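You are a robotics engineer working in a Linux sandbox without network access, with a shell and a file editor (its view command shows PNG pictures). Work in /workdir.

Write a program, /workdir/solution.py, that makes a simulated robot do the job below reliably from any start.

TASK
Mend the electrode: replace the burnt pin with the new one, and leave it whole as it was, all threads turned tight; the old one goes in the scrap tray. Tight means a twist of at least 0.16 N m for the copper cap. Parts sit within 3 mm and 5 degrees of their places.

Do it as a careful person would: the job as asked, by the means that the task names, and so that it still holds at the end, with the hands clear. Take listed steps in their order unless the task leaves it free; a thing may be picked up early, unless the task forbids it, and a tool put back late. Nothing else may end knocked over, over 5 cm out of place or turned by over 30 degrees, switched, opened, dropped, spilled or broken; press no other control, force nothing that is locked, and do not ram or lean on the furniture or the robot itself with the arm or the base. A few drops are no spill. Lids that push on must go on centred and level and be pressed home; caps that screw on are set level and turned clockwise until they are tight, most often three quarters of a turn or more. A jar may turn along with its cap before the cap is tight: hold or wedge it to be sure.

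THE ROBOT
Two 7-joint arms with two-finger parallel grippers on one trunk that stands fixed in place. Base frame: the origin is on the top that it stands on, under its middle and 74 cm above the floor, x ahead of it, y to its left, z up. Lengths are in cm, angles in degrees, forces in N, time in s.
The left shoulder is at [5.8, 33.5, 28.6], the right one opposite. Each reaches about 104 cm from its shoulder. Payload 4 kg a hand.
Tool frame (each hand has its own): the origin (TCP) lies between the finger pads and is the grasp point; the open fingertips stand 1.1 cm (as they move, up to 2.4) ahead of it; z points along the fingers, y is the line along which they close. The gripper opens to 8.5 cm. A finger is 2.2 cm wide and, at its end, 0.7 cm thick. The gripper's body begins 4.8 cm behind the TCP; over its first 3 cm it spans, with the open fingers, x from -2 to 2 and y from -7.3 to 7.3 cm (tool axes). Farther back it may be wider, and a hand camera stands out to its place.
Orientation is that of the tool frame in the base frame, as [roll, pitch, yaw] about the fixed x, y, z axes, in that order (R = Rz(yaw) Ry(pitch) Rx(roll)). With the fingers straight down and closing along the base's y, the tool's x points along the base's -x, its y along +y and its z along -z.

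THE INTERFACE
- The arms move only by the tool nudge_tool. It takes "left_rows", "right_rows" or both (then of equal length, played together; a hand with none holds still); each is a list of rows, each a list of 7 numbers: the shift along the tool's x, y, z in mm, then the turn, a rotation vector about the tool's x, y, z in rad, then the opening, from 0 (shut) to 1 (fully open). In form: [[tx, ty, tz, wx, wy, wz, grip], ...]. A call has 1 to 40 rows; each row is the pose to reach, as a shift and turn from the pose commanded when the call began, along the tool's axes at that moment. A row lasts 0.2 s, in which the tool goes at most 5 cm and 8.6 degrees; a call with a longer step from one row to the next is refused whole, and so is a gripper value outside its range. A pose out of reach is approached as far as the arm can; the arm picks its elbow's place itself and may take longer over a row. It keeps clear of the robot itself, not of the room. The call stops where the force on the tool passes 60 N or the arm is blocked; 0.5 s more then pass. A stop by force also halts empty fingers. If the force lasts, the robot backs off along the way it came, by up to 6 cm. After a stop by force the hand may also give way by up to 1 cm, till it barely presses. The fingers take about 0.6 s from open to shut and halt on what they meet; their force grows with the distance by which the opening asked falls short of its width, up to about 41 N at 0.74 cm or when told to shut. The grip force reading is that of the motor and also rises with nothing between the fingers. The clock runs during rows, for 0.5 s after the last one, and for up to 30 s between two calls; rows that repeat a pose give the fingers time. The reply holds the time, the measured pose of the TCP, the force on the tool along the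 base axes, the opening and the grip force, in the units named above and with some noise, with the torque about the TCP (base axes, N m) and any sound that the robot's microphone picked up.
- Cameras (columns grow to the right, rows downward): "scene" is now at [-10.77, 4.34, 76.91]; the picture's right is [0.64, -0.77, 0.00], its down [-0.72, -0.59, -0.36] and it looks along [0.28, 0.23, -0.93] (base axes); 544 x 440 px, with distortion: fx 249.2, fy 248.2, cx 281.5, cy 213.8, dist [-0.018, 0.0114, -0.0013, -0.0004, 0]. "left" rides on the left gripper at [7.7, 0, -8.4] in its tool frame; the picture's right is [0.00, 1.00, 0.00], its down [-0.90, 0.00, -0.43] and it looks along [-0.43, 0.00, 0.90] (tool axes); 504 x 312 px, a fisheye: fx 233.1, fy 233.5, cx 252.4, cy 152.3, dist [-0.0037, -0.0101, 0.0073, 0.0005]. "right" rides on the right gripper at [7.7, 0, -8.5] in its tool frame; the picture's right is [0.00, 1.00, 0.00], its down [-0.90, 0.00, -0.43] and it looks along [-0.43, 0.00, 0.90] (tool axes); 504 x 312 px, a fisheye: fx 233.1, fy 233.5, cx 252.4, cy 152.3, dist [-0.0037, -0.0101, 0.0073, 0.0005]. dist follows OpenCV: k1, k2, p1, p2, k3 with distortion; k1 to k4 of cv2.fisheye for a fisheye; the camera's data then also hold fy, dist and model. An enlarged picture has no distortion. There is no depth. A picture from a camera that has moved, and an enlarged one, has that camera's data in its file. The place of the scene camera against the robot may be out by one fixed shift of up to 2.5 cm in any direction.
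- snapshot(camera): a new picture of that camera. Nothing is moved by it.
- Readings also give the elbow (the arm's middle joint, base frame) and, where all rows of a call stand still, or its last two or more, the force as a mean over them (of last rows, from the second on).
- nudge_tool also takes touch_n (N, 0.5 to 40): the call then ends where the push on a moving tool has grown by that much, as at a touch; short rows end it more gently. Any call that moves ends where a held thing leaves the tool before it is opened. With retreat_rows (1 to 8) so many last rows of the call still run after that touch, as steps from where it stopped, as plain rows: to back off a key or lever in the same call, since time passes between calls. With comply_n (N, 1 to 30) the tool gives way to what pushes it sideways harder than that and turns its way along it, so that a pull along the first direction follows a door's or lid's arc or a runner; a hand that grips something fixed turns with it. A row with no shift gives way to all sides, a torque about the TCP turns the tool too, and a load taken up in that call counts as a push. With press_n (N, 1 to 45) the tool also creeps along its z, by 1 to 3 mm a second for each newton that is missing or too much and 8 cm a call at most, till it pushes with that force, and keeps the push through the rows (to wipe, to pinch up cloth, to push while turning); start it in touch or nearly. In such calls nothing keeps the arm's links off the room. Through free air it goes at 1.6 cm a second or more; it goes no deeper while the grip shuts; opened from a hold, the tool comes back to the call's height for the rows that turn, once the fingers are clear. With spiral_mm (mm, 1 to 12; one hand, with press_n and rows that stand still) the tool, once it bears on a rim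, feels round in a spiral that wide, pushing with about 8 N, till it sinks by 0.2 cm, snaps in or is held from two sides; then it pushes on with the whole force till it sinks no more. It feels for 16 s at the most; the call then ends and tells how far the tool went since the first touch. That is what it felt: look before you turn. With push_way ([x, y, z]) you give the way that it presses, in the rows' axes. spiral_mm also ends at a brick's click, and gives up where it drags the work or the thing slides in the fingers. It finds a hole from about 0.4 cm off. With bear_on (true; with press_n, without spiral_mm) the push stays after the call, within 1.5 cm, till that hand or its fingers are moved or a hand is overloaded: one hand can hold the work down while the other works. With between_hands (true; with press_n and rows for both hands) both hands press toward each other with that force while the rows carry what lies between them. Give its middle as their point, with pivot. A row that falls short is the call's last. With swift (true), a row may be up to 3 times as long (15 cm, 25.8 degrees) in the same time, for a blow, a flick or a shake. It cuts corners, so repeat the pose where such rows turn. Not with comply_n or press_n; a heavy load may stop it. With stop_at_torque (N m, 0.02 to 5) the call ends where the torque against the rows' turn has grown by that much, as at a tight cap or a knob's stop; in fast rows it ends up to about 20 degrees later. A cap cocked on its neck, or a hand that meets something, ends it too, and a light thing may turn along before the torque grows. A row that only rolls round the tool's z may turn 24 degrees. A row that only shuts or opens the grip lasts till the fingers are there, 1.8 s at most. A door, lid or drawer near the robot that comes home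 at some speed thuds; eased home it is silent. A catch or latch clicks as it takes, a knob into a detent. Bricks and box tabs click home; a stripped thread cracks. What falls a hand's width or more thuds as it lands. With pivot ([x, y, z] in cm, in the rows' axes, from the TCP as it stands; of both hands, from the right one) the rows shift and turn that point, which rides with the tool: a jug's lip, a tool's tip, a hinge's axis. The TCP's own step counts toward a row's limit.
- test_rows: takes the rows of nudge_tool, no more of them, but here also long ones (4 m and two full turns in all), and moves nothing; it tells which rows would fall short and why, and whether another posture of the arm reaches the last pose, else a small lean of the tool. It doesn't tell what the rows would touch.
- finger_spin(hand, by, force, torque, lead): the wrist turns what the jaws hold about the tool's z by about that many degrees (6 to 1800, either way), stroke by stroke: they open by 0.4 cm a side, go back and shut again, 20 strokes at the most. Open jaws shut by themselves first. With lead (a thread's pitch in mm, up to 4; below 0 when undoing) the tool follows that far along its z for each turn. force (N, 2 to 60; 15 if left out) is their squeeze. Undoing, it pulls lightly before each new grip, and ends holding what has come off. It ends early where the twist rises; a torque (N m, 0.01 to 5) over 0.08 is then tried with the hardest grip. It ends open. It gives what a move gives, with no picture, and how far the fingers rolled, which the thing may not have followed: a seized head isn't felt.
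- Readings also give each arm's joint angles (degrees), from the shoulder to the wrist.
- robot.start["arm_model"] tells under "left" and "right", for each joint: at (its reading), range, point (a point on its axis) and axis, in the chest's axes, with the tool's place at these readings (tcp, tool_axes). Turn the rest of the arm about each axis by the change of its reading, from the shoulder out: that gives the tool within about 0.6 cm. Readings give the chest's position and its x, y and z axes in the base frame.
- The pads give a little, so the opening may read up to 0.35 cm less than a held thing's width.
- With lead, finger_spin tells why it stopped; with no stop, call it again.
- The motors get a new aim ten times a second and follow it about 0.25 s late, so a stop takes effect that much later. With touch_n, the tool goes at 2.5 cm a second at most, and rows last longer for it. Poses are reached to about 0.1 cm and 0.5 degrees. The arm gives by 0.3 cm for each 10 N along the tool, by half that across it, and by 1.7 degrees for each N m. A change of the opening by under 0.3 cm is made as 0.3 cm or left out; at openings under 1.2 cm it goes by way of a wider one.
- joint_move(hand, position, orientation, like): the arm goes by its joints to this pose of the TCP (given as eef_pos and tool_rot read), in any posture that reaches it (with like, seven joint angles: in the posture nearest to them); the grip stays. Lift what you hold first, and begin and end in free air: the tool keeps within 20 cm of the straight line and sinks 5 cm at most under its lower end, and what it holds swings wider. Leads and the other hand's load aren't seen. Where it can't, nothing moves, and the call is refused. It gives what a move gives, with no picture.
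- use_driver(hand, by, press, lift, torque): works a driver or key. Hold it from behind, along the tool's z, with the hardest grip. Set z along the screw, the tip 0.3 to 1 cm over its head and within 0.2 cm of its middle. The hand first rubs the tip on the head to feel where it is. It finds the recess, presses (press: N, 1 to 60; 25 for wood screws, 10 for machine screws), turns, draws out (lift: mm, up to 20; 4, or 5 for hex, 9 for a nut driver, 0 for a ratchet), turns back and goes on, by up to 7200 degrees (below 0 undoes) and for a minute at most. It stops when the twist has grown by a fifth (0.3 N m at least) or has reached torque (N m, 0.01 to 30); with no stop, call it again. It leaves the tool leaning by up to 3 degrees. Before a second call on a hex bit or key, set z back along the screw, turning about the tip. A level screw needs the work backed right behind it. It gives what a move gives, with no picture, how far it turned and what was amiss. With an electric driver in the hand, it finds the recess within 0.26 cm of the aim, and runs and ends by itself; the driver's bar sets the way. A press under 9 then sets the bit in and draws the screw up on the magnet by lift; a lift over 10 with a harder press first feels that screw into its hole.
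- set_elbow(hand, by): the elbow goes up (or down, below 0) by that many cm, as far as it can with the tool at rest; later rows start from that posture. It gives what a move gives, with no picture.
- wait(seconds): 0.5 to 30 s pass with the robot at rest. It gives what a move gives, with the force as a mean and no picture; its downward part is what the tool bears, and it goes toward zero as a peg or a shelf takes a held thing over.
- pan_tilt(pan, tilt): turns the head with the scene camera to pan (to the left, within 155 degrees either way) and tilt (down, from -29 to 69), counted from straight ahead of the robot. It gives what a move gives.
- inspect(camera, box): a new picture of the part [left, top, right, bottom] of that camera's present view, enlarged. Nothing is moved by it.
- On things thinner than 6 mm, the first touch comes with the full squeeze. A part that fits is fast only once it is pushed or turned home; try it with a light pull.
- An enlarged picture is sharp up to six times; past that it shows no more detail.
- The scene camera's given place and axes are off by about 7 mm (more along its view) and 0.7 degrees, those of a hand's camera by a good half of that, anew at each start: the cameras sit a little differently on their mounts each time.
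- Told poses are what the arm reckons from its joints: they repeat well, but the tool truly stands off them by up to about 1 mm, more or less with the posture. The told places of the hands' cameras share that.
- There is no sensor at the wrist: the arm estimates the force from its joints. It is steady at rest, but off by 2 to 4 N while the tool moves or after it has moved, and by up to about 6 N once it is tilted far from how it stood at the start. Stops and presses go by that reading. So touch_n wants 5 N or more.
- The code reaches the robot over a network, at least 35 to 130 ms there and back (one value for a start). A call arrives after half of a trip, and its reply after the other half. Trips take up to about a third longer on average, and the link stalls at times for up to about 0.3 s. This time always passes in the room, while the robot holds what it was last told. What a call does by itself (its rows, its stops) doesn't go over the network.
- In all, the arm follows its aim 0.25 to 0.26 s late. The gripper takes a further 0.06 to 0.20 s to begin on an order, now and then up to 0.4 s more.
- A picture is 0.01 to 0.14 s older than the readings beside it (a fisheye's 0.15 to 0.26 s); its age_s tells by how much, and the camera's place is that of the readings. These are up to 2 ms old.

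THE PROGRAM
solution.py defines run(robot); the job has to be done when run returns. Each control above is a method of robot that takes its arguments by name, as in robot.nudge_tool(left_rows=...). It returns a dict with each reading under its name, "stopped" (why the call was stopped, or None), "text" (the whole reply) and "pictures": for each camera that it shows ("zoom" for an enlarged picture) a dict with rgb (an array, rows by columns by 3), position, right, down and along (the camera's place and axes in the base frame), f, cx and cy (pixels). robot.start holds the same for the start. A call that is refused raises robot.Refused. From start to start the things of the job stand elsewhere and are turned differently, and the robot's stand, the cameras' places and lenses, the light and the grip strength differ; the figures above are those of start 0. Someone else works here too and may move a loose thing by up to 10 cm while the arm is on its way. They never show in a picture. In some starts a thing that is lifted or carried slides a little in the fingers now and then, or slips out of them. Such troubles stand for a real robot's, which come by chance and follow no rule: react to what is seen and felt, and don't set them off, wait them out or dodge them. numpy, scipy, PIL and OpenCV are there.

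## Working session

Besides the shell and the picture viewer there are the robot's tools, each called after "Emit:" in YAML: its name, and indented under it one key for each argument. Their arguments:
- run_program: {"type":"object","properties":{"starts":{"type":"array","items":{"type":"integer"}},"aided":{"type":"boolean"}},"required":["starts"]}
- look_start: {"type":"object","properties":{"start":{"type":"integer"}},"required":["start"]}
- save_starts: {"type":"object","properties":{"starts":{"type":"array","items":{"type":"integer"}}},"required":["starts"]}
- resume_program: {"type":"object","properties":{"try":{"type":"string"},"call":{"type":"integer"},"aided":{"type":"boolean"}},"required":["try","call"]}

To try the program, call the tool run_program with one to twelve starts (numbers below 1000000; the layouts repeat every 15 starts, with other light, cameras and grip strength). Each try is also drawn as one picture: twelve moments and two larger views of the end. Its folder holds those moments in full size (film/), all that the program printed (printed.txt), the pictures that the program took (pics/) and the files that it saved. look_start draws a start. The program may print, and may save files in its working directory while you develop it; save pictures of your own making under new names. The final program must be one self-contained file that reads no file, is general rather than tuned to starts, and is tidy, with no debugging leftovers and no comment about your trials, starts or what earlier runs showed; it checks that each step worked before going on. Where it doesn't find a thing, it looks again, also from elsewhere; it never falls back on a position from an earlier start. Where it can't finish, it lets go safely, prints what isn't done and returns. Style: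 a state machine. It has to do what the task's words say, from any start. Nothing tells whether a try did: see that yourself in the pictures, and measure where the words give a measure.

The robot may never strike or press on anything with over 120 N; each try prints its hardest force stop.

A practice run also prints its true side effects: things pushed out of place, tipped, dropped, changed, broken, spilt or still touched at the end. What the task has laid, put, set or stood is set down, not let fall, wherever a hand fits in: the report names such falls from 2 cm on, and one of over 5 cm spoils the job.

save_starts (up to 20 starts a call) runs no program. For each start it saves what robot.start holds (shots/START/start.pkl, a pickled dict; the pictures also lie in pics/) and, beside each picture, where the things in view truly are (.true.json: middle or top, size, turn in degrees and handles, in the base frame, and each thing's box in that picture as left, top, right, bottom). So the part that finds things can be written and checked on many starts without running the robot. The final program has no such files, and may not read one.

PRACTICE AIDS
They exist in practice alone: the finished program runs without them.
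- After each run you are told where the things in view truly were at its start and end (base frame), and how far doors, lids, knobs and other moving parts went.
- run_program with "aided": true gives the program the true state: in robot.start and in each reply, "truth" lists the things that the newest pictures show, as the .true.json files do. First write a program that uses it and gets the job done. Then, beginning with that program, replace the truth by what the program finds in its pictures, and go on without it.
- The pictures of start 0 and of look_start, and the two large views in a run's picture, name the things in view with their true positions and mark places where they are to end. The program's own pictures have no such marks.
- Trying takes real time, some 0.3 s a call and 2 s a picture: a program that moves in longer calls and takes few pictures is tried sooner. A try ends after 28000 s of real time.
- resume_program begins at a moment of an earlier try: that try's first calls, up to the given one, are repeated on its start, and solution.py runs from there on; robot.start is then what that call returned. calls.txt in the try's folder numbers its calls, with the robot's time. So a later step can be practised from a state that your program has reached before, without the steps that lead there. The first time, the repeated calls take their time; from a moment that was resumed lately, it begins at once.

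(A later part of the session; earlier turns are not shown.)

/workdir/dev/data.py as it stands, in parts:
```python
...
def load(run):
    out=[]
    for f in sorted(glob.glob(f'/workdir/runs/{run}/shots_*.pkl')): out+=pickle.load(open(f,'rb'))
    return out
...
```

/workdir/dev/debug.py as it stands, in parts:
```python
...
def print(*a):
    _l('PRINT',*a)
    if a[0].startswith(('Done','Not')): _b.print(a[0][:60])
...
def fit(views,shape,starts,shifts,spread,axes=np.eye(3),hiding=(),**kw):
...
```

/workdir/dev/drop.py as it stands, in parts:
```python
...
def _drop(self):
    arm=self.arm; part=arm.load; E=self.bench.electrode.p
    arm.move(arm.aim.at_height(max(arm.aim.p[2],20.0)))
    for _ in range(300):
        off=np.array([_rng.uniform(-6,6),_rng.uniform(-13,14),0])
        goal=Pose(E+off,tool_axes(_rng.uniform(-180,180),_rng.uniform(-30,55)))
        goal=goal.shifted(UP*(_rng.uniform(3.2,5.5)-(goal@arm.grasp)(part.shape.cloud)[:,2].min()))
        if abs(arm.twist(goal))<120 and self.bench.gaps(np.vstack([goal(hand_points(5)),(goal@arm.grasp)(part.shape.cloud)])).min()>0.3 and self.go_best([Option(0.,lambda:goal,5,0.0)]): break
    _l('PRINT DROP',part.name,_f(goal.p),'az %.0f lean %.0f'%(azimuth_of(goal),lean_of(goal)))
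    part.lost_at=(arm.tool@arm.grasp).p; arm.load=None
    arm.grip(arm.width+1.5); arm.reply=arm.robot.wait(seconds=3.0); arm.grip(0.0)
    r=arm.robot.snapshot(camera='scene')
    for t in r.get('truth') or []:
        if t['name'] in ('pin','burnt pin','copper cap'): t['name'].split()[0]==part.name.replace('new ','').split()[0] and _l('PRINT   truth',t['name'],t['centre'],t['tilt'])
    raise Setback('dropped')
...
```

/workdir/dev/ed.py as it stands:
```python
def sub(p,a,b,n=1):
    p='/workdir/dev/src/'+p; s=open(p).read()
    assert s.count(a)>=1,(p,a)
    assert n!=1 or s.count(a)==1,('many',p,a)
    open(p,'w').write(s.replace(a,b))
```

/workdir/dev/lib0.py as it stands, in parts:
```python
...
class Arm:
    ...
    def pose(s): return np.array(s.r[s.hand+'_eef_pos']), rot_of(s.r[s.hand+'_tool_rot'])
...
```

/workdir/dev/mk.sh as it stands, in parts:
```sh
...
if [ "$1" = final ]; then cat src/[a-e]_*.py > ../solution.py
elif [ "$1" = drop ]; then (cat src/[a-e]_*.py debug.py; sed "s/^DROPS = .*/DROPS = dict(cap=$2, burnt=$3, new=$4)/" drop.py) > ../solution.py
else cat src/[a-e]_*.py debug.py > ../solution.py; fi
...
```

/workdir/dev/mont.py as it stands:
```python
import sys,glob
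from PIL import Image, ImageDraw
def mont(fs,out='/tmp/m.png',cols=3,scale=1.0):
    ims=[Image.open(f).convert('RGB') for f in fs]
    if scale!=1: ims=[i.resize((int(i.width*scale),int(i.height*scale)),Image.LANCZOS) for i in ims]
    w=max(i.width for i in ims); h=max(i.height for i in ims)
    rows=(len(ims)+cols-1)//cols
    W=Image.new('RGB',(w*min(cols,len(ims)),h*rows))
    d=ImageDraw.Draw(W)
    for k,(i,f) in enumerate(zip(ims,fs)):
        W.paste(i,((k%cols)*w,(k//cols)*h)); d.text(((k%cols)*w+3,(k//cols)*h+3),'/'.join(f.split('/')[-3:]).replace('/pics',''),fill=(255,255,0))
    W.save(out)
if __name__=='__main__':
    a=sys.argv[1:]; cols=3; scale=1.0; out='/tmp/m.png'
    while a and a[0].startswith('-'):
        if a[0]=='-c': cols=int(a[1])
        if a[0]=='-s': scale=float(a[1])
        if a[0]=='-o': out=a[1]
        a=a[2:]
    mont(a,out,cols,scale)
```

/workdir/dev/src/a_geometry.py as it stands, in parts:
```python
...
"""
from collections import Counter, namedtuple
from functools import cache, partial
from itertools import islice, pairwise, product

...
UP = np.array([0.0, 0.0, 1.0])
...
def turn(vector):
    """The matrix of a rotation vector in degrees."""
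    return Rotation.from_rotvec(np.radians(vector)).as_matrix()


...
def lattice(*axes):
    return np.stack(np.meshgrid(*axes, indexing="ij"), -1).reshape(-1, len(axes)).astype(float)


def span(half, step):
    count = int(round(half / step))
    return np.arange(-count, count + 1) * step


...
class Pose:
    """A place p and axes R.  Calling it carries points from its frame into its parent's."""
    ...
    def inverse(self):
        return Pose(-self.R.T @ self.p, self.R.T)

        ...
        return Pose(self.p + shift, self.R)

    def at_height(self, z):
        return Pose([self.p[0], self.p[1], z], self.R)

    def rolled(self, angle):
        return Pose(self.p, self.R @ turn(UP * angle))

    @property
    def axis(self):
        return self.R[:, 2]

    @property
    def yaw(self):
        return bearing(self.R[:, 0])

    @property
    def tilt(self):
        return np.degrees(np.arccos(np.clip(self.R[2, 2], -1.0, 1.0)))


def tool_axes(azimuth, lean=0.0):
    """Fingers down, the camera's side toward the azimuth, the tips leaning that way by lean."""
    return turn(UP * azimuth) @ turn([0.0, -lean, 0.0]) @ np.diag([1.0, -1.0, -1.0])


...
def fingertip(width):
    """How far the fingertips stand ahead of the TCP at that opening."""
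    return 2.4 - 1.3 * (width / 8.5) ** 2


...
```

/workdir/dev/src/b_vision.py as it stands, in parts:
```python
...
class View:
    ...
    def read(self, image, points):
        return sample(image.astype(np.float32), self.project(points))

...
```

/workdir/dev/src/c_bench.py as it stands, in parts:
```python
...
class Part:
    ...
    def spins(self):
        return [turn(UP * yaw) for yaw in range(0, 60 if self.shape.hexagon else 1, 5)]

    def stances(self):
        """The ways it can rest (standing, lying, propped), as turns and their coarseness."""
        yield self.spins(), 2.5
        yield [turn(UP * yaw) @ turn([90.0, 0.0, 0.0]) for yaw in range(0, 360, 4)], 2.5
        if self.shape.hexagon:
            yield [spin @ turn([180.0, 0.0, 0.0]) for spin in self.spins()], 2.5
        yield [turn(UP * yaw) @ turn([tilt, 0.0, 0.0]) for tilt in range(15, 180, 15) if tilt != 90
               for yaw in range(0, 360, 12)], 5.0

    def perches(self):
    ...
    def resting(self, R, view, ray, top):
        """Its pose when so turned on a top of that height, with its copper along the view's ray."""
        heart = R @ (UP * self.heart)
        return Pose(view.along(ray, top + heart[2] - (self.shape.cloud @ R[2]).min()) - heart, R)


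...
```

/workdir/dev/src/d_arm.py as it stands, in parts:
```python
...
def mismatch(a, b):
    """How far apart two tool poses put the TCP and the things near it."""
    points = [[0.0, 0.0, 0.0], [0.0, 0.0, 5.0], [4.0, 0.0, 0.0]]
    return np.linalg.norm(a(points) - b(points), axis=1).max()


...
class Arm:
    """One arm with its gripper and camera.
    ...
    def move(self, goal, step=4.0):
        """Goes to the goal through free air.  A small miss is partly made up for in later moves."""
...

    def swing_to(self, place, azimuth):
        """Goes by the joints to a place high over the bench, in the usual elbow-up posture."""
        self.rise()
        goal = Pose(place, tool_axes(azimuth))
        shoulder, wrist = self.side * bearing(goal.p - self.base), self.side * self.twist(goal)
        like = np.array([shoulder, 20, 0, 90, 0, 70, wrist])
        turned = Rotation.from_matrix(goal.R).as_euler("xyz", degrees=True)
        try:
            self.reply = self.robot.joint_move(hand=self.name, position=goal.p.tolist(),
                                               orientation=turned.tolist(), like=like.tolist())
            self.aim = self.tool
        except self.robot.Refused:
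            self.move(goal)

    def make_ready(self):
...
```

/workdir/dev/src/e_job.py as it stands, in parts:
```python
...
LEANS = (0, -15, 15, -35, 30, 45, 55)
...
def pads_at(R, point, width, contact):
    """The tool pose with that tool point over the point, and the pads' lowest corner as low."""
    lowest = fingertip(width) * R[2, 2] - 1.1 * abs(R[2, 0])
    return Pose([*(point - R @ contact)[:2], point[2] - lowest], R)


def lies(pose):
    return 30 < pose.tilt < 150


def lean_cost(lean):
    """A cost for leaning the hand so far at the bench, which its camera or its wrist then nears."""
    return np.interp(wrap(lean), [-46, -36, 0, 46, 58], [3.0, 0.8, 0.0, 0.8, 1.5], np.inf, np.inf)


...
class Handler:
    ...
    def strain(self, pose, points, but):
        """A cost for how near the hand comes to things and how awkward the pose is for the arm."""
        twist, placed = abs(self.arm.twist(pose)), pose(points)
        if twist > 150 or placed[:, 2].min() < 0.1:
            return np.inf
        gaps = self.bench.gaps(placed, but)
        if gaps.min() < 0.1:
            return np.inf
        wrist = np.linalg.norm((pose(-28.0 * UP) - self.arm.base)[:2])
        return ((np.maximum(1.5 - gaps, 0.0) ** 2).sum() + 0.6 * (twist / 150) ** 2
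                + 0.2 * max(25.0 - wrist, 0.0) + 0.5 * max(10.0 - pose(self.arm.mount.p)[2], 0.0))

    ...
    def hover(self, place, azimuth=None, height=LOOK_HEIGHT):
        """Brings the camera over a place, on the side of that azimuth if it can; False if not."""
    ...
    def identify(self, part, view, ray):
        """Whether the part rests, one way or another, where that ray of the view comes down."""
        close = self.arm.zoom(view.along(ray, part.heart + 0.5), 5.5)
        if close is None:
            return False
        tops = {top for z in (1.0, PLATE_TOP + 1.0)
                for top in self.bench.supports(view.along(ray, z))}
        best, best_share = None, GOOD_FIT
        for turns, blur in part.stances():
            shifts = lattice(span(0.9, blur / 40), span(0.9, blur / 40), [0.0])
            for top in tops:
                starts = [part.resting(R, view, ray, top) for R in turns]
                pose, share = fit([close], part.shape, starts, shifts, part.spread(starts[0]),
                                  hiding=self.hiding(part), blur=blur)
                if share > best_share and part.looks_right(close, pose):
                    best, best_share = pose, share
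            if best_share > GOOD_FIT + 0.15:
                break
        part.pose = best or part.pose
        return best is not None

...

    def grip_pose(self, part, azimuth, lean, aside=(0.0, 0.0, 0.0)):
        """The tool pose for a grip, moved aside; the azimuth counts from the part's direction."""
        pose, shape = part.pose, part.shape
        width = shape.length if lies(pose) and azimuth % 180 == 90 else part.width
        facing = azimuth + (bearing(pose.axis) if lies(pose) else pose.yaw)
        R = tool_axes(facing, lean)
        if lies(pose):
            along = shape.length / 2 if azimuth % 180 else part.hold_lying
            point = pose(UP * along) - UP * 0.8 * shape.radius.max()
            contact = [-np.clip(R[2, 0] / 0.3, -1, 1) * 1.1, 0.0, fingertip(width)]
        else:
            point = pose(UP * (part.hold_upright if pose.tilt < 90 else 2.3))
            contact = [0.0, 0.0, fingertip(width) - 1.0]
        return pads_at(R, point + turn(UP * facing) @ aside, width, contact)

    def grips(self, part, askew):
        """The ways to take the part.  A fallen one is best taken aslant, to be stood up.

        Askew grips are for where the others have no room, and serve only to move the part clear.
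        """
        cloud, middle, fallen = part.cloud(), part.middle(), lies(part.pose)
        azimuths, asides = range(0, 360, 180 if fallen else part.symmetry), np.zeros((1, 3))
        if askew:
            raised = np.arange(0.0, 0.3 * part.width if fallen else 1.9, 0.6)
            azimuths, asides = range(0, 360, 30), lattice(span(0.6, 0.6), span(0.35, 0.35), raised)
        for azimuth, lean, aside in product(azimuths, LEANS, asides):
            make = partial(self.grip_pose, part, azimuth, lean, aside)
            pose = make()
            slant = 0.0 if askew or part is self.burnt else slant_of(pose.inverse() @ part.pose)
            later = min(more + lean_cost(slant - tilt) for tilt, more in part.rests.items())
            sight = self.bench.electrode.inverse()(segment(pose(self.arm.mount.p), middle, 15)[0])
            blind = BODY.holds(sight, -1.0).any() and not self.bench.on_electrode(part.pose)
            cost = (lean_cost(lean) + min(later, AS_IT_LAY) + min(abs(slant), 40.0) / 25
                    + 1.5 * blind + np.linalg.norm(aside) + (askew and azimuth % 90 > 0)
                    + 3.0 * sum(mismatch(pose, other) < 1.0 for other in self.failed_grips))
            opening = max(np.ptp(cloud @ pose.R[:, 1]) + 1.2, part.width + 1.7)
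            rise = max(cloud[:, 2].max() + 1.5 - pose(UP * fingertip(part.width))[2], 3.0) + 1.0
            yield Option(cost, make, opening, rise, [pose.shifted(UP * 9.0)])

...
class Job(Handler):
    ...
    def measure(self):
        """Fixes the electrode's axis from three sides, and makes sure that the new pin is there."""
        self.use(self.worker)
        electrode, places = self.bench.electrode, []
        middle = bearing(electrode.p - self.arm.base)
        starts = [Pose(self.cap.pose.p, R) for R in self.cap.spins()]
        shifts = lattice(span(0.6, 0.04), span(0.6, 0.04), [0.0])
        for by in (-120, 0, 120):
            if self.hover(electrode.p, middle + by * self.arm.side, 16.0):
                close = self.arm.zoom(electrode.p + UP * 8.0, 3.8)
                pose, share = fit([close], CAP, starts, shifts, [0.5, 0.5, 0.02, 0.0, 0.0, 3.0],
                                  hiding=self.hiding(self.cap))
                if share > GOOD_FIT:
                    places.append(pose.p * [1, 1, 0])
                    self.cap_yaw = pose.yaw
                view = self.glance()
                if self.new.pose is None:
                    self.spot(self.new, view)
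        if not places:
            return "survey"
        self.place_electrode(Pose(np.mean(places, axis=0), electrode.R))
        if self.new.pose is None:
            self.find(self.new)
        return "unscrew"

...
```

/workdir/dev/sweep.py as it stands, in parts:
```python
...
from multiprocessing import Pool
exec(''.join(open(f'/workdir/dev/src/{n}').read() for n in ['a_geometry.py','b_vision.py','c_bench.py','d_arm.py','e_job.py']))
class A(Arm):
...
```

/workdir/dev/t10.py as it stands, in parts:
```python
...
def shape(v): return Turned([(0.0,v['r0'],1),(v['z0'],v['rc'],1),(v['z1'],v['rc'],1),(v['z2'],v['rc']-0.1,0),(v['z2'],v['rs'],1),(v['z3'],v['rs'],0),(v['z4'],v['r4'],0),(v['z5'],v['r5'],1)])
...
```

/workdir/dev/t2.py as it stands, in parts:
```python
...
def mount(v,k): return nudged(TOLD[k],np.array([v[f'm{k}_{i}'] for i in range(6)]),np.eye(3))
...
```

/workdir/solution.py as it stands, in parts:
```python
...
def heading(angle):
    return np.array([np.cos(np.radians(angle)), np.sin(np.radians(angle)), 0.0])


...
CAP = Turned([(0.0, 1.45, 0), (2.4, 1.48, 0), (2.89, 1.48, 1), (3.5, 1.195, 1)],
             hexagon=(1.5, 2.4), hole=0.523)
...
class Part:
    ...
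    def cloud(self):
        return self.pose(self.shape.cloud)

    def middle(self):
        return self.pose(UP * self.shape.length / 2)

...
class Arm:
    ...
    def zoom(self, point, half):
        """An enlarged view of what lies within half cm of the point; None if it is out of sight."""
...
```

```bash
cd /workdir/runs/044_start14; awk '/DROP copper/{f=1} f' log.txt | grep -E "^(FIT|   colour)" | cut -c1-130 | head -14; n=$(awk '/DROP copper/{f=1} f' log.txt | grep -E "^FIT.*identify" | awk '{print $2}' | head -12 | sed -n '4p;8p;12p'); python3 ../../dev/mont.py -c 3 -s 0.8 $(for k in $n; do printf "fit_%03d.jpg " $k; done)
```

```text
FIT 24 identify CAP q0.23 [17.27 -3.78 0.00] tilt 0.0 yaw 32  ERR [-0.23 0.92 -0.95] tilt 63 copper cap 0.4s
FIT 25 identify CAP q0.40 [15.36 -3.75 1.50] tilt 93.1 yaw 94  ERR [-0.40 1.08 -1.29] tilt 63 copper cap 1.7s
FIT 26 identify CAP q0.21 [17.56 -4.60 3.50] tilt 180.0 yaw 31  ERR [0.06 0.10 -0.95] tilt 63 copper cap 0.4s
FIT 27 identify CAP q0.46 [17.24 -2.82 2.27] tilt 106.2 yaw -3  ERR [-0.22 0.20 -0.92] tilt 63 copper cap 3.3s
FIT 28 identify CAP q0.20 [17.31 -13.09 0.40] tilt 0.0 yaw 15  ERR [-0.19 -8.39 -0.55] tilt 63 copper cap 0.4s
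FIT 29 identify CAP q0.31 [15.00 -10.70 1.90] tilt 91.8 yaw 48  ERR [-1.20 -7.16 -0.86] tilt 63 copper cap 1.6s
FIT 30 identify CAP q0.26 [16.48 -12.38 3.90] tilt 180.0 yaw 24  ERR [-1.02 -7.68 -0.55] tilt 63 copper cap 0.4s
FIT 31 identify CAP q0.49 [19.34 -14.52 2.02] tilt 79.7 yaw -132  ERR [0.55 -8.67 -0.37] tilt 63 copper cap 3.2s
FIT 32 identify CAP q0.19 [16.76 -4.09 0.00] tilt 0.0 yaw 11  ERR [-0.74 0.61 -0.95] tilt 63 copper cap 0.4s
FIT 33 identify CAP q0.31 [16.97 -6.04 1.50] tilt 90.5 yaw -168  ERR [-0.88 0.38 -1.22] tilt 63 copper cap 1.6s
FIT 34 identify CAP q0.25 [17.05 -4.00 3.50] tilt 180.0 yaw 15  ERR [-0.45 0.70 -0.95] tilt 63 copper cap 0.4s
FIT 35 identify CAP q0.42 [17.72 -5.12 3.75] tilt 163.4 yaw -38  ERR [-0.10 -0.80 -0.63] tilt 63 copper cap 3.2s
FIT 36 identify CAP q0.20 [18.22 -12.62 0.40] tilt 0.0 yaw 40  ERR [0.72 -7.92 -0.55] tilt 63 copper cap 0.4s
FIT 37 identify CAP q0.29 [19.32 -14.11 1.90] tilt 89.2 yaw -132  ERR [0.51 -8.25 -0.78] tilt 63 copper cap 1.6s
```

View /tmp/m.png

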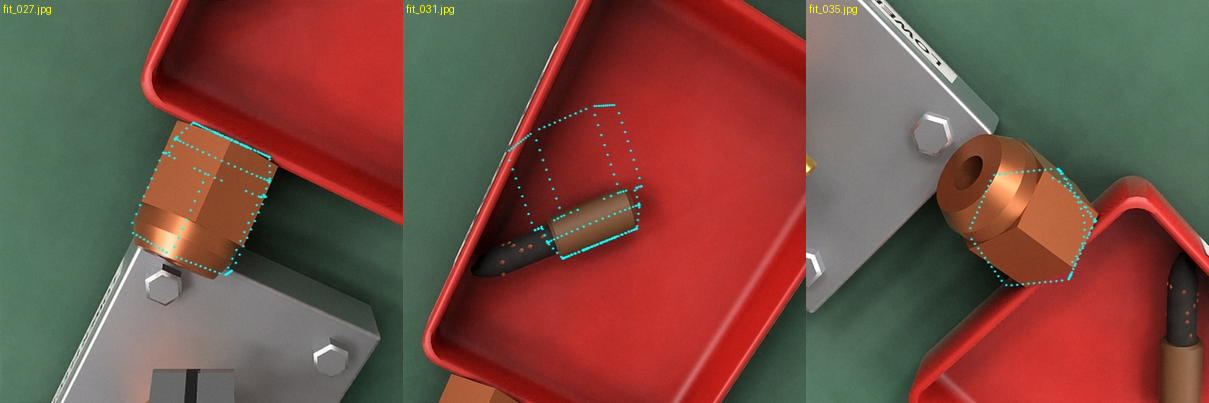

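```bash
cd /workdir/runs; echo pin slides; grep -h "in_fingers PIN" 0[23]*/log.txt | grep -o "slid [-0-9.]*" | sort | uniq -c; grep -l "in_fingers PIN q1.00 slid -" 0[23]*/log.txt; echo setbacks; cat 039*/printed.txt 04[0-2]*/printed.txt 03[12]*/log.txt 02[45]*/log.txt | grep -E "slipped|no longer|missed|met some|nowhere|neither" | sed 's/PRINT //' | sort | uniq -c; for d in 024_start12 025_start17; do grep -B6 "put_cap: the copper cap slipped" $d/log.txt | grep -v " off " | cut -c1-170; done
```

```text
pin slides
      1 slid -0.47
      1 slid -0.72
    152 slid 0.00
025_start15/log.txt
036_start9/log.txt
setbacks
      2 put_cap: the copper cap slipped out of the fingers
     12 take_cap: neither hand can get at the copper cap
      8 take_cap: the copper cap is no longer where it was
      1 take_cap: the copper cap slipped out of the fingers
      2 unscrew: the copper cap slipped out of the fingers
FIT 22 see_grasp CAP q0.86 [20.48 -11.52 3.59] tilt 0.1 yaw 80 grasp [0.10 0.00 2.92] slant 0.1 ERR [-0.01 -0.02 -0.06] tilt 0 copper cap 0.3s
STATE put_cap
  test every row is in reach
  182 t271 nudge r[20.60 -11.59 14.75] az79.6 ln0.4 F[-1 2 1] Tz-0.02 w0.00 gf30 >> stopped in row 5 (right hand): the held thing left the tool
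  183 t275 wait r[20.59 -11.59 14.74] az79.6 ln0.4 F[-0 2 -0] Tz0.04 w0.00 gf31 
PRINT put_cap: the copper cap slipped out of the fingers
FIT 18 in_fingers CAP q0.85 [22.48 12.01 3.59] tilt 0.2 yaw 160 grasp [-0.00 0.00 2.88] slant 0.1 ERR [-0.02 0.00 0.04] tilt 0 copper cap 0.2s
STATE put_cap
  test every row is in reach
  165 t233 nudge r[22.45 12.01 16.80] az160.2 ln0.1 F[1 0 0] Tz-0.23 w0.00 gf30 >> heard: thud | stopped in row 7 (right hand): the held thing left the tool
  166 t237 wait r[22.45 12.01 16.78] az160.2 ln0.1 F[0 0 1] Tz-0.24 w0.00 gf30 
PRINT put_cap: the copper cap slipped out of the fingers
```

```bash
cd /workdir/dev; python3 - <<'E'
from ed import sub
sub('a_geometry.py','from collections import Counter, namedtuple\n','from collections import Counter, namedtuple\nfrom contextlib import suppress\n')
sub('d_arm.py','''    @property
    def wrist_flipped(self):
        return abs(self.reply[self.name + "_joint angles"][4]) > 100
''','''    @property
    def joints(self):
        return np.array(self.reply[self.name + "_joint angles"], float)

    @property
    def wrist_flipped(self):
        return abs(self.joints[4]) > 100

    def pose_at(self, joints):
        """The tool's pose at these joint angles."""
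        start = self.robot.start
        model = start["arm_model"][self.name]
        chain = Pose(start["chest position"], np.transpose(start["chest axes"]))
        for point, axis, change in zip(model["point"], model["axis"], joints - model["at"]):
            chain = chain @ Pose(point, turn(np.array(axis) * change)) @ Pose(point).inverse()
        return chain @ Pose(model["tcp"], np.transpose(model["tool_axes"]))
''')
sub('d_arm.py','''    def swing_to(self, place, azimuth):
        """Goes by the joints to a place high over the bench, in the usual elbow-up posture."""
''','''    def swing(self, goal, like):
        turned = Rotation.from_matrix(goal.R).as_euler("xyz", degrees=True)
        self.reply = self.robot.joint_move(hand=self.name, position=goal.p.tolist(),
                                           orientation=turned.tolist(), like=like.tolist())
        self.aim = self.tool

    def swing_to(self, place, azimuth):
        """Goes by the joints to a place high over the bench, in the usual elbow-up posture.

        From a posture that is too unlike that for one swing, it goes in short steps.
        """
''')
sub('d_arm.py','''        turned = Rotation.from_matrix(goal.R).as_euler("xyz", degrees=True)
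        try:
            self.reply = self.robot.joint_move(hand=self.name, position=goal.p.tolist(),
                                               orientation=turned.tolist(), like=like.tolist())
            self.aim = self.tool
        except self.robot.Refused:
            self.move(goal)
''','''        try:
            self.swing(goal, like)
        except self.robot.Refused:
            for joints in np.linspace(self.joints, like, 9)[1:]:
                with suppress(self.robot.Refused):
                    self.swing(self.pose_at(joints), joints)
            self.move(goal)
''')
sub('c_bench.py','''        """The ways it can rest (standing, lying, propped), as turns and their coarseness."""
        yield self.spins(), 2.5
        yield [turn(UP * yaw) @ turn([90.0, 0.0, 0.0]) for yaw in range(0, 360, 4)], 2.5
        if self.shape.hexagon:
            yield [spin @ turn([180.0, 0.0, 0.0]) for spin in self.spins()], 2.5
        yield [turn(UP * yaw) @ turn([tilt, 0.0, 0.0]) for tilt in range(15, 180, 15) if tilt != 90
               for yaw in range(0, 360, 12)], 5.0
''','''        """The ways it can rest: standing, lying, propped up, or wedged above what is under it.

        Each comes as the turns to try, how far it is raised, and the coarseness of the search.
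        """
        yield self.spins(), 0.0, 2.5
        yield [turn(UP * yaw) @ turn([90.0, 0.0, 0.0]) for yaw in range(0, 360, 4)], 0.0, 2.5
        if self.shape.hexagon:
            yield [spin @ turn([180.0, 0.0, 0.0]) for spin in self.spins()], 0.0, 2.5
        for raised, spin in product((0.0, 0.7, 1.4), self.spins()[::6]):
            yield [turn(UP * yaw) @ turn([tilt, 0.0, 0.0]) @ spin for tilt in range(15, 180, 15)
                   if tilt != 90 for yaw in range(0, 360, 12)], raised, 5.0
''')
sub('e_job.py','''        for turns, blur in part.stances():''','''        for turns, raised, blur in part.stances():''')
sub('e_job.py','part.resting(R, view, ray, top) for R','part.resting(R, view, ray, top + raised) for R')
sub('e_job.py','''                + 0.2 * max(25.0 - wrist, 0.0) + 0.5 * max(10.0 - pose(self.arm.mount.p)[2], 0.0))''',
'''                + np.interp(wrist, [0.0, 25.0, 37.0], [5.6, 0.6, 0.0])
                + 0.5 * max(10.0 - pose(self.arm.mount.p)[2], 0.0))''')
E
cat > /tmp/t.py <<'E'
import pickle,glob,types,numpy as np
exec(''.join(open(f'/workdir/dev/src/{n}').read() for n in ['a_geometry.py','b_vision.py','c_bench.py','d_arm.py','e_job.py']))
s=pickle.load(open('/workdir/shots/0/start.pkl','rb'))
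r=types.SimpleNamespace(start=s)
for n in('left','right'):
    a=Arm(r,n); P=a.pose_at(a.joints); print(mismatch(P,a.tool))
print(a.pose_at(np.array([168.2, 9.7, 111.9, 122.3, 169.7, -61.6, -151.2])).p)
print(Arm(r,'left').pose_at(np.array([48, 41, -50, 145, 81, 31, -99.])).p,'should be [8.63 10.05 2.81]')
E
python3 /tmp/t.py; cat off.py | head -30
```

```text
0.05739583151462367
0.03440088076420863
[15.65914981 -8.08704435 24.04695952]
[8.74090873 9.90340503 3.01099757] should be [8.63 10.05 2.81]
# offline helpers
import numpy as np, pickle, cv2, glob
for f in sorted(glob.glob('/workdir/dev/src/[abc]_*.py')): exec(compile(open(f).read(),f,'exec'))
from data import load, sheet, S11
def tool_of(p): return Pose(p['tcp'],Rotation.from_euler('xyz',p['rot'],degrees=True).as_matrix())
def cam_of(p):
    u,_,vt=np.linalg.svd(np.array([p['right'],p['down'],p['along']]).T); return Pose(p['position'],u@vt)
def told_mount(ps):
    ms=[tool_of(p).inverse()@cam_of(p) for p in ps]
    return Pose(np.mean([m.p for m in ms],0),Rotation.from_matrix([m.R for m in ms]).mean().as_matrix())
def view_of(p,mount): return View(p,tool_of(p),mount,float(p['width']))
def truth(p,name):
    t=[t for t in p['truth'] if t['name']==name]; return t[0] if t else None
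def draw(view,shape,pose,hiding=(),im=None):
    im=np.ascontiguousarray(view.picture['rgb']).copy() if im is None else im
    for u in Outline(view,shape,pose,hiding).pixels: cv2.circle(im,(int(round(u[0]*16)),int(round(u[1]*16))),14,(0,255,255),-1,cv2.LINE_AA,4)
    return im
def view_of(p,mount,told=None):
    return View(p,tool_of(p) if told is None else cam_of(p)@told.inverse(),mount,float(p['width']))
def ba(obs,val,sig,reaches):
    """obs: list of (keys, fn(val)->(view,shape,pose,hiding)); val/sig dicts name->float"""
    names=list(val); idx={n:i for i,n in enumerate(names)}; v0=dict(val); S=np.array([sig[n] for n in names])
    for reach in reaches:
        rows=[]
        for keys,fn in obs:
            view,shape,pose,hid=fn(val); o=Outline(view,shape,pose,hid)
            if len(o.points)<5: continue
            eye=pose.inverse()(view.camera.p); allp,_=shape.edges(eye)
            sel=[int(np.argmin(np.linalg.norm(allp-q,axis=1))) for q in o.points]
            J=np.zeros((len(sel),len(names)))
```

```bash
cd /workdir/dev; mkdir -p /tmp/try && cp src/*.py /tmp/try/ && python3 - <<'E'
s=open('/tmp/try/e_job.py').read()
s=s.replace("along = shape.length / 2 if azimuth % 180 else part.hold_lying","along = shape.length / 2 if azimuth % 180 or any(aside) else part.hold_lying")
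s=s.replace("lattice(span(0.6, 0.6), span(0.35, 0.35), raised)","lattice(span(0.3*part.shape.length, 0.6), span(0.35, 0.35), raised)")
s=s.replace("            make = partial(self.grip_pose, part, azimuth, lean, aside)\n","            if abs(aside[0])>0.7 and (azimuth%180 or not fallen): continue\n            make = partial(self.grip_pose, part, azimuth, lean, aside)\n")
open('/tmp/try/e_job.py','w').write(s)
E
sed 's#/workdir/dev/src/#/tmp/try/#' sweep.py > /tmp/sweep2.py; python3 /tmp/sweep2.py pin 120 | head -1
sed -i 's/opening = max(np.ptp(cloud @ pose.R\[:, 1\]) + 1.2, part.width + 1.7)/opening = max(np.ptp(cloud @ pose.R[:, 1]) + 1.2, part.width + 1.7) - 0.6 * (askew and not aside[1])/' /tmp/try/e_job.py;  python3 /tmp/sweep2.py pin 120; python3 /tmp/sweep2.py cap 120
```

```text
Counter({1: 60, 2: 47, 0: 13}) time max 22
Counter({1: 60, 2: 47, 0: 13}) time max 25
stance 1 rel [ -6.9 -15.7   0.7] abs [7.6 2.3 0.7] brg -151
stance 1 rel [  2.4 -11.6   1.1] abs [16.9  6.4  1.1] brg 29
stance 1 rel [ 0.9 -2.3  2.9] abs [15.4 -4.3  2.9] brg -143
stance 1 rel [-8.8 25.7  0.7] abs [ 5.7 43.7  0.7] brg -89
stance 1 rel [-7.3  7.5  0.7] abs [12.2 30.5  0.7] brg -171
stance 1 rel [-3.3  6.7  0.7] abs [11.2 24.7  0.7] brg -167
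stance 1 rel [ -2.3 -11.    1.1] abs [12.2 -3.   1.1] brg -10
stance 1 rel [  4.6 -11.1   1.1] abs [24.1 11.9  1.1] brg 21
stance 1 rel [-7.1  9.1  0.7] abs [ 7.4 27.1  0.7] brg 47
stance 1 rel [ -7.4 -14.5   0.7] abs [7.1 3.5 0.7] brg -125
stance 1 rel [-8.2 25.5  0.7] abs [ 6.3 43.5  0.7] brg 124
stance 1 rel [-2.2  0.1  2.9] abs [12.3 18.1  2.9] brg 61
stance 1 rel [  6.7 -15.2   0.7] abs [21.2 -7.2  0.7] brg -40
Counter({1: 69, 2: 40, 0: 8, 4: 3}) time max 8
stance 1 rel [-10.5  22.5   1.5] abs [ 4.  40.5  1.5] brg -166
stance 1 rel [-11.8  21.9   1.5] abs [ 2.7 39.9  1.5] brg -100
stance 1 rel [ 1.3 -8.7  1.5] abs [15.8  9.3  1.5] brg 104
stance 1 rel [-13.3 -19.4   1.5] abs [6.2 3.6 1.5] brg -179
stance 1 rel [-7.  -3.1  1.5] abs [ 7.5 -5.1  1.5] brg -130
stance 0 rel [-7.4  4.4  1.8] abs [7.1 2.4 1.8] brg 0
stance 0 rel [-14.1  -4.8   1.8] abs [ 0.4 -6.8  1.8] brg 0
stance 1 rel [-5.1  9.2  1.5] abs [ 9.4 27.2  1.5] brg 127
```

```bash
cd /workdir/dev; python3 - <<'E'
from ed import sub
sub('e_job.py','''        cloud, middle, fallen = part.cloud(), part.middle(), lies(part.pose)
        azimuths, asides = range(0, 360, 180 if fallen else part.symmetry), np.zeros((1, 3))
        if askew:
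            raised = np.arange(0.0, 0.3 * part.width if fallen else 1.9, 0.6)
            azimuths, asides = range(0, 360, 30), lattice(span(0.6, 0.6), span(0.35, 0.35), raised)
        for azimuth, lean, aside in product(azimuths, LEANS, asides):
''','''        cloud, middle = part.cloud(), part.middle()
        step = 30 if askew else 180 if lies(part.pose) else part.symmetry
        holds = [(azimuth, aside) for azimuth in range(0, 360, step)
                 for aside in (leeway(part, azimuth) if askew else np.zeros((1, 3)))]
        for (azimuth, aside), lean in product(holds, LEANS):
''')
sub('e_job.py','''def lean_cost(lean):''','''def leeway(part, azimuth):
    """The shifts of a grip from that azimuth with which the fingers still take the part."""
    fallen, along = lies(part.pose), span(0.6, 0.6)
    if fallen and azimuth % 180 == 0:
        along = np.arange(0.6, 1.0 - part.hold_lying, -0.6) * heading(azimuth)[0]
    raised = np.arange(0.0, 0.3 * part.width if fallen else 1.9, 0.6)
    return lattice(along, span(0.35, 0.35), raised)


def lean_cost(lean):''')
sub('e_job.py','''            if self.hover(electrode.p, middle + by * self.arm.side, 16.0):
                close = self.arm.zoom(electrode.p + UP * 8.0, 3.8)
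                pose, share = fit([close], CAP, starts, shifts, [0.5, 0.5, 0.02, 0.0, 0.0, 3.0],
''','''            there = self.hover(electrode.p, middle + by * self.arm.side, 16.0)
            close = self.arm.zoom(electrode.p + UP * 8.0, 3.8) if there else None
            if close:
                pose, share = fit([close], CAP, starts, shifts, [0.5, 0.5, 0.02, 0.0, 0.0, 3.0],
''')
E
python3 sweep.py pin 120 | head -1
cat >> drop.py <<'E'
E
sed 's/off=np.array(\[_rng.uniform(-6,6),_rng.uniform(-13,14),0\])/off=np.array([_rng.uniform(-3,3),_rng.uniform(-9.5,-6),0])/' drop.py > /tmp/drop_gap.py
(cat src/[a-e]_*.py debug.py; sed "s/^DROPS = .*/DROPS = dict(cap=3, burnt=0, new=0)/" /tmp/drop_gap.py) > ../solution.py; python3 -m py_compile ../solution.py
```

```text
Counter({1: 60, 2: 45, 0: 15}) time max 25
```

Emit:
run_program:
  starts: [1,3,5,11]
  aided: true

```text
start 1: the program ran to its end; ended at 240 s after 140 calls; force stops 0; side effects: none; picture: runs/048_start1/film.png
truly, at the start (base frame, cm): pin middle [18.5, 1.3, 2.8], turned -58.0 degrees; copper cap middle [14.5, 8.0, 8.5], turned 90.0 degrees; burnt pin middle [14.5, 8.0, 9.1], turned 90.0 degrees; scrap top [15.5, -8.0, 0.4], turned 90.0 degrees; scrap tray middle [15.5, -8.0, 1.4], turned 90.0 degrees; pin stand middle [16.5, 23.0, 0.8], turned 90.0 degrees
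truly, at the end (base frame, cm): pin middle [18.5, 1.3, 2.8], turned -58.0 degrees; copper cap middle [14.2, 0.3, 2.8], turned -150.0 degrees; burnt pin middle [14.5, 8.0, 9.1], turned 90.0 degrees; scrap top [15.5, -8.2, 0.4], turned 90.0 degrees; scrap tray middle [15.5, -8.2, 1.4], turned 90.0 degrees; pin stand middle [16.5, 23.0, 0.8], turned 90.0 degrees; electrode leaflet middle [-21.8, 4.2, 13.3], turned 99.0 degrees
truly, parts that move: sample box right lid wing turns from 90 (shut) to 0 (open) degrees: 0 at the start, 0 to 0 on the way, 0 at the end; sample box right back ear turns from 90 (shut) to 0 (open) degrees: 0 at the start, 0 to 0 on the way, 0 at the end; sample box lid flap turns from 90 (shut) to 0 (open) degrees: 0 at the start, 0 to 0 on the way, 0 at the end; sample box lid turns from 90 (shut) to 0 (open) degrees: -0 at the start, -0 to -0 on the way, -0 at the end; sample box back wall turns from 90 (shut) to 0 (open) degrees: -0 at the start, -0 to -0 on the way, -0 at the end
Not finished: the burnt pin is not in the scrap tray; the ne

start 3: the program ran to its end; ended at 279 s after 147 calls; force stops 0; side effects: none; picture: runs/048_start3/film.png
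truly, at the start (base frame, cm): pin middle [23.6, 20.3, 2.8], turned 145.0 degrees; copper cap middle [14.5, 8.0, 8.5], turned 90.0 degrees; burnt pin middle [14.5, 8.0, 9.1], turned 90.0 degrees; scrap top [15.5, -8.0, 0.4], turned 90.0 degrees; scrap tray middle [15.5, -8.0, 1.4], turned 90.0 degrees; pin stand middle [16.5, 23.0, 0.8], turned 90.0 degrees
truly, at the end (base frame, cm): pin middle [23.6, 20.3, 2.8], turned 145.0 degrees; copper cap middle [6.8, 2.4, 1.8], turned -66.0 degrees; burnt pin middle [14.5, 8.0, 9.1], turned 90.0 degrees; scrap top [15.5, -8.0, 0.4], turned 90.0 degrees; scrap tray middle [15.5, -8.0, 1.4], turned 90.0 degrees; electrode leaflet middle [-18.9, 8.5, 13.3], turned 97.0 degrees; pin stand middle [16.5, 23.0, 0.8], turned 90.0 degrees
truly, parts that move: sample box right lid wing turns from 90 (shut) to 0 (open) degrees: 0 at the start, 0 to 0 on the way, 0 at the end; sample box lid flap turns from 90 (shut) to 0 (open) degrees: 0 at the start, 0 to 0 on the way, 0 at the end; sample box lid turns from 90 (shut) to 0 (open) degrees: -0 at the start, -0 to -0 on the way, -0 at the end
Not finished: the burnt pin is not in the scrap tray; the ne

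start 5: the program ran to its end; ended at 360 s after 227 calls; force stops 0; side effects: none; picture: runs/048_start5/film.png
truly, at the start (base frame, cm): pin middle [14.4, 17.8, 2.8], turned -66.0 degrees; copper cap middle [19.5, 23.0, 8.5], turned 90.0 degrees; burnt pin middle [19.5, 23.0, 9.1], turned 90.0 degrees; scrap top [20.5, 7.0, 0.4], turned 90.0 degrees; pin stand middle [21.5, 38.0, 0.8], turned 90.0 degrees; scrap tray middle [20.5, 7.0, 1.4], turned 90.0 degrees
truly, at the end (base frame, cm): pin middle [14.4, 17.8, 2.8], turned -66.0 degrees; copper cap middle [19.5, 23.0, 8.9], turned -150.0 degrees; burnt pin middle [19.5, 23.0, 9.1], turned 90.0 degrees; scrap top [20.5, 6.3, 0.4], turned 90.0 degrees; pin stand middle [21.5, 38.0, 0.8], turned 90.0 degrees; scrap tray middle [20.5, 6.3, 1.4], turned 90.0 degrees; electrode leaflet middle [-15.6, 32.9, 13.3], turned 76.0 degrees
Done: the new pin is in, the cap is tight and the burnt pin

start 11: the program ran to its end; ended at 429 s after 277 calls; force stops 0; side effects: none; picture: runs/048_start11/film.png
truly, at the start (base frame, cm): pin middle [19.5, 14.0, 2.8], turned 67.0 degrees; copper cap middle [14.5, 8.0, 8.5], turned 90.0 degrees; burnt pin middle [14.5, 8.0, 9.1], turned 90.0 degrees; scrap top [15.5, -8.0, 0.4], turned 90.0 degrees
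truly, at the end (base frame, cm): pin middle [19.5, 14.0, 2.8], turned 67.0 degrees; copper cap middle [12.6, -0.7, 1.6], turned 93.0 degrees; burnt pin middle [14.5, 8.0, 9.1], turned 90.0 degrees; scrap top [15.5, -8.8, 0.4], turned 93.0 degrees; scrap tray middle [15.5, -8.8, 1.4], turned 93.0 degrees; pin stand middle [16.5, 23.0, 0.8], turned 90.0 degrees; electrode leaflet middle [-18.7, 20.7, 13.3], turned 88.0 degrees
truly, parts that move: sample box right lid wing turns from 90 (shut) to 0 (open) degrees: 0 at the start, 0 to 0 on the way, 0 at the end; sample box right back ear turns from 90 (shut) to 0 (open) degrees: 0 at the start, 0 to 0 on the way, 0 at the end; sample box lid flap turns from 90 (shut) to 0 (open) degrees: 0 at the start, 0 to 0 on the way, 0 at the end; sample box lid turns from 90 (shut) to 0 (open) degrees: -0 at the start, -0 to -0 on the way, -0 at the end; sample box back wall turns from 90 (shut) to 0 (open) degrees: -0 at the start, -0 to -0 on the way, -0 at the end; sample box right side turns from 90 (shut) to 0 (open) degrees: 0 at the start, 0 to 0 on the way, 0 at the end
Not finished: the burnt pin is not in the scrap tray; the ne
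```

```bash
cd /workdir/dev; cp bak/final_v6.py ../solution.py; for d in ../runs/048_*; do echo == $d; grep -E "^(PRINT|REFUSED|Trace|[A-Za-z]*Error|FIT.*identify.* q(0.[5-9]))" $d/log.txt | grep -v ": dropped" | sed 's/PRINT //; s/copper cap/cap/' | cut -c1-110; done
```

```text
== ../runs/048_start1
FIT 4 identify PIN q0.93 [18.56 1.28 0.00] tilt 0.0 yaw 0  ERR [0.06 -0.02 0.00] tilt 0 pin 0.2s
DROP cap [14.05 -1.10 8.12] az -25 lean -3
  truth cap [14.2, 0.3, 2.8] 61
FIT 13 identify CAP q0.90 [14.27 -1.29 1.98] tilt 61.6 yaw -170  ERR [0.08 -0.05 0.02] tilt 61 cap 3.7s
take_cap: neither hand can get at the cap
take_cap: neither hand can get at the cap
Not finished: the burnt pin is not in the scrap tray; the new pin is not in the electrode; the cap is not scre
== ../runs/048_start11
FIT 4 identify PIN q0.92 [19.45 13.96 0.00] tilt 0.0 yaw 0  ERR [-0.05 -0.04 0.00] tilt 0 pin 0.2s
DROP cap [13.01 0.12 7.68] az 143 lean 44
  truth cap [11.6, 0.1, 2.8] 43
FIT 13 identify CAP q0.88 [11.52 1.38 1.56] tilt 43.6 yaw 32  ERR [-0.08 0.07 0.03] tilt 43 cap 3.9s
  pick makeshift True lean 30 right w 4.16
put_cap: the cap slipped out of the fingers
FIT 17 identify CAP q0.90 [12.20 19.07 1.51] tilt 90.0 yaw 179  ERR [-0.07 0.02 0.01] tilt 90 cap 1.7s
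  pick makeshift True lean 15 right w 3.46
FIT 21 identify CAP q0.88 [3.29 15.79 1.52] tilt 90.0 yaw 100  ERR [0.01 0.09 0.02] tilt 90 cap 1.6s
  pick makeshift False lean 45 right w 3.43
FIT 26 identify CAP q0.81 [8.60 19.56 0.00] tilt 0.0 yaw 50  ERR [0.00 0.06 -0.05] tilt 0 cap 0.5s
take_cap: the cap is no longer where it was
FIT 29 identify CAP q0.87 [9.83 25.52 0.00] tilt 0.0 yaw 52  ERR [-0.07 0.02 -0.05] tilt 0 cap 0.5s
  pick makeshift False lean 45 right w 3.00
DROP cap [12.62 0.89 8.14] az 170 lean 52
  truth cap [12.6, -0.7, 1.6] 90
FIT 39 identify CAP q0.89 [10.86 -0.76 1.53] tilt 90.0 yaw 93  ERR [0.00 0.04 -0.07] tilt 90 cap 1.9s
take_cap: neither hand can get at the cap
take_cap: neither hand can get at the cap
Not finished: the burnt pin is not in the scrap tray; the new pin is not in the electrode; the cap is not scre
== ../runs/048_start3
FIT 4 identify PIN q0.89 [23.65 20.40 0.00] tilt 0.0 yaw 0  ERR [0.05 0.10 0.00] tilt 0 pin 0.2s
DROP cap [12.25 -0.84 7.84] az 152 lean 11
  truth cap [6.8, 2.4, 1.8] 180
FIT 12 identify CAP q0.50 [6.83 2.52 3.50] tilt 180.0 yaw 24  ERR [0.03 0.12 -0.05] tilt 180 cap 0.4s
FIT 13 identify CAP q0.65 [6.80 2.50 3.66] tilt 173.7 yaw 144  ERR [0.15 0.21 0.12] tilt 180 cap 3.9s
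FIT 21 identify CAP q0.79 [6.86 2.46 3.50] tilt 180.0 yaw 24  ERR [0.06 0.06 -0.05] tilt 180 cap 0.4s
take_cap: neither hand can get at the cap
take_cap: neither hand can get at the cap
Not finished: the burnt pin is not in the scrap tray; the new pin is not in the electrode; the cap is not scre
== ../runs/048_start5
FIT 4 identify PIN q0.82 [14.50 17.83 0.00] tilt 0.0 yaw 0  ERR [0.10 0.03 0.00] tilt 0 pin 0.2s
DROP cap [21.61 16.74 8.72] az 177 lean 36
  truth cap [19.5, 15.0, 2.8] 39
FIT 14 identify CAP q0.92 [19.47 16.19 1.42] tilt 39.6 yaw 7  ERR [-0.03 0.07 -0.03] tilt 39 cap 3.8s
  pick makeshift False lean 30 right w 3.40
DROP cap [21.40 16.54 8.10] az -17 lean -1
  truth cap [21.1, 15.0, 2.8] 43
FIT 28 identify CAP q0.89 [21.19 16.24 1.43] tilt 42.7 yaw 14  ERR [0.08 0.06 -0.08] tilt 43 cap 3.5s
  pick makeshift False lean 30 right w 3.00
DROP cap [21.04 15.46 7.35] az -46 lean 12
  truth cap [21.5, 14.9, 1.8] 0
FIT 32 identify CAP q0.89 [21.55 14.90 0.00] tilt 0.0 yaw 60  ERR [0.05 0.00 -0.05] tilt 0 cap 0.5s
  pick makeshift True lean 15 right w 2.44
Done: the new pin is in, the cap is tight and the burnt pin lies in the scrap tray.
```

```bash
cd /workdir/dev; cp src/*.py /tmp/try/ && python3 - <<'E'
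s=open('/tmp/try/e_job.py').read()
s=s.replace("def grip_pose(self, part, azimuth, lean, aside=(0.0, 0.0, 0.0)):","def grip_pose(self, part, azimuth, lean, aside=(0.0, 0.0, 0.0), cant=0.0):")
s=s.replace("        R = tool_axes(facing, lean)\n        if lies(pose):","        R = tool_axes(facing, lean) @ turn([cant, 0.0, 0.0])\n        if lies(pose):")
s=s.replace("lowest = fingertip(width) * R[2, 2] - 1.1 * abs(R[2, 0])","lowest = fingertip(width) * R[2, 2] - 1.1 * abs(R[2, 0]) - (width / 2 + 1.2) * abs(R[2, 1])")
s=s.replace("for (azimuth, aside), lean in product(holds, LEANS):","for (azimuth, aside), lean, cant in product(holds, LEANS, (0, -15, 15) if askew else (0,)):")
s=s.replace("make = partial(self.grip_pose, part, azimuth, lean, aside)","make = partial(self.grip_pose, part, azimuth, lean, aside, cant)")
s=s.replace("+ 1.5 * blind +","+ 1.5 * blind + abs(cant)/5 +")
open('/tmp/try/e_job.py','w').write(s)
E
python3 /tmp/sweep2.py cap 120;  python3 /tmp/sweep2.py pin 120 | head -1
```

```text
Counter({1: 69, 2: 44, 0: 4, 4: 3}) time max 25
stance 1 rel [-10.5  22.5   1.5] abs [ 4.  40.5  1.5] brg -166
stance 1 rel [-11.8  21.9   1.5] abs [ 2.7 39.9  1.5] brg -100
stance 1 rel [-13.3 -19.4   1.5] abs [6.2 3.6 1.5] brg -179
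stance 0 rel [-7.4  4.4  1.8] abs [7.1 2.4 1.8] brg 0
Counter({1: 60, 2: 51, 0: 9}) time max 66
```

```bash
cd /workdir/dev; python3 - <<'E'
from ed import sub
sub('e_job.py','''    def grip_pose(self, part, azimuth, lean, aside=(0.0, 0.0, 0.0)):
        """The tool pose for a grip, moved aside; the azimuth counts from the part's direction."""
''','''    def grip_pose(self, part, azimuth, lean, aside=(0.0, 0.0, 0.0), cant=0.0):
        """The tool pose for a grip, moved aside and canted toward one finger.

        The azimuth counts from the part's direction.
        """
''')
sub('e_job.py','''        R = tool_axes(facing, lean)
        if lies(pose):''','''        R = tool_axes(facing, lean) @ turn([cant, 0.0, 0.0])
        if lies(pose):''')
sub('e_job.py','lowest = fingertip(width) * R[2, 2] - 1.1 * abs(R[2, 0])','lowest = fingertip(width) * R[2, 2] - np.abs(R[2, :2]) @ [1.1, width / 2 + 1.2]')
sub('e_job.py','for (azimuth, aside), lean in product(holds, LEANS):','for (azimuth, aside), lean, cant in product(holds, LEANS, (0, -15, 15) if askew else (0,)):')
sub('e_job.py','make = partial(self.grip_pose, part, azimuth, lean, aside)','make = partial(self.grip_pose, part, azimuth, lean, aside, cant)')
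sub('e_job.py','''                    + 1.5 * blind + np.linalg.norm(aside) + (askew and azimuth % 90 > 0)
''','''                    + np.linalg.norm(aside) + abs(cant) / 5 + (askew and azimuth % 90 > 0)
                    + 1.5 * blind
''')
E
grep -n "1.5 \* blind" -B3 -A3 src/e_job.py; awk 'length>100' src/*.py
(cat src/[a-e]_*.py debug.py; sed "s/^DROPS = .*/DROPS = dict(cap=3, burnt=0, new=0)/" /tmp/drop_gap.py) > ../solution.py; python3 -m py_compile ../solution.py
```

```text
305-            blind = BODY.holds(sight, -1.0).any() and not self.bench.on_electrode(part.pose)
306-            cost = (lean_cost(lean) + min(later, AS_IT_LAY) + min(abs(slant), 40.0) / 25
307-                    + np.linalg.norm(aside) + abs(cant) / 5 + (askew and azimuth % 90 > 0)
308:                    + 1.5 * blind
309-                    + 3.0 * sum(mismatch(pose, other) < 1.0 for other in self.failed_grips))
310-            opening = max(np.ptp(cloud @ pose.R[:, 1]) + 1.2, part.width + 1.7)
311-            rise = max(cloud[:, 2].max() + 1.5 - pose(UP * fingertip(part.width))[2], 3.0) + 1.0
```

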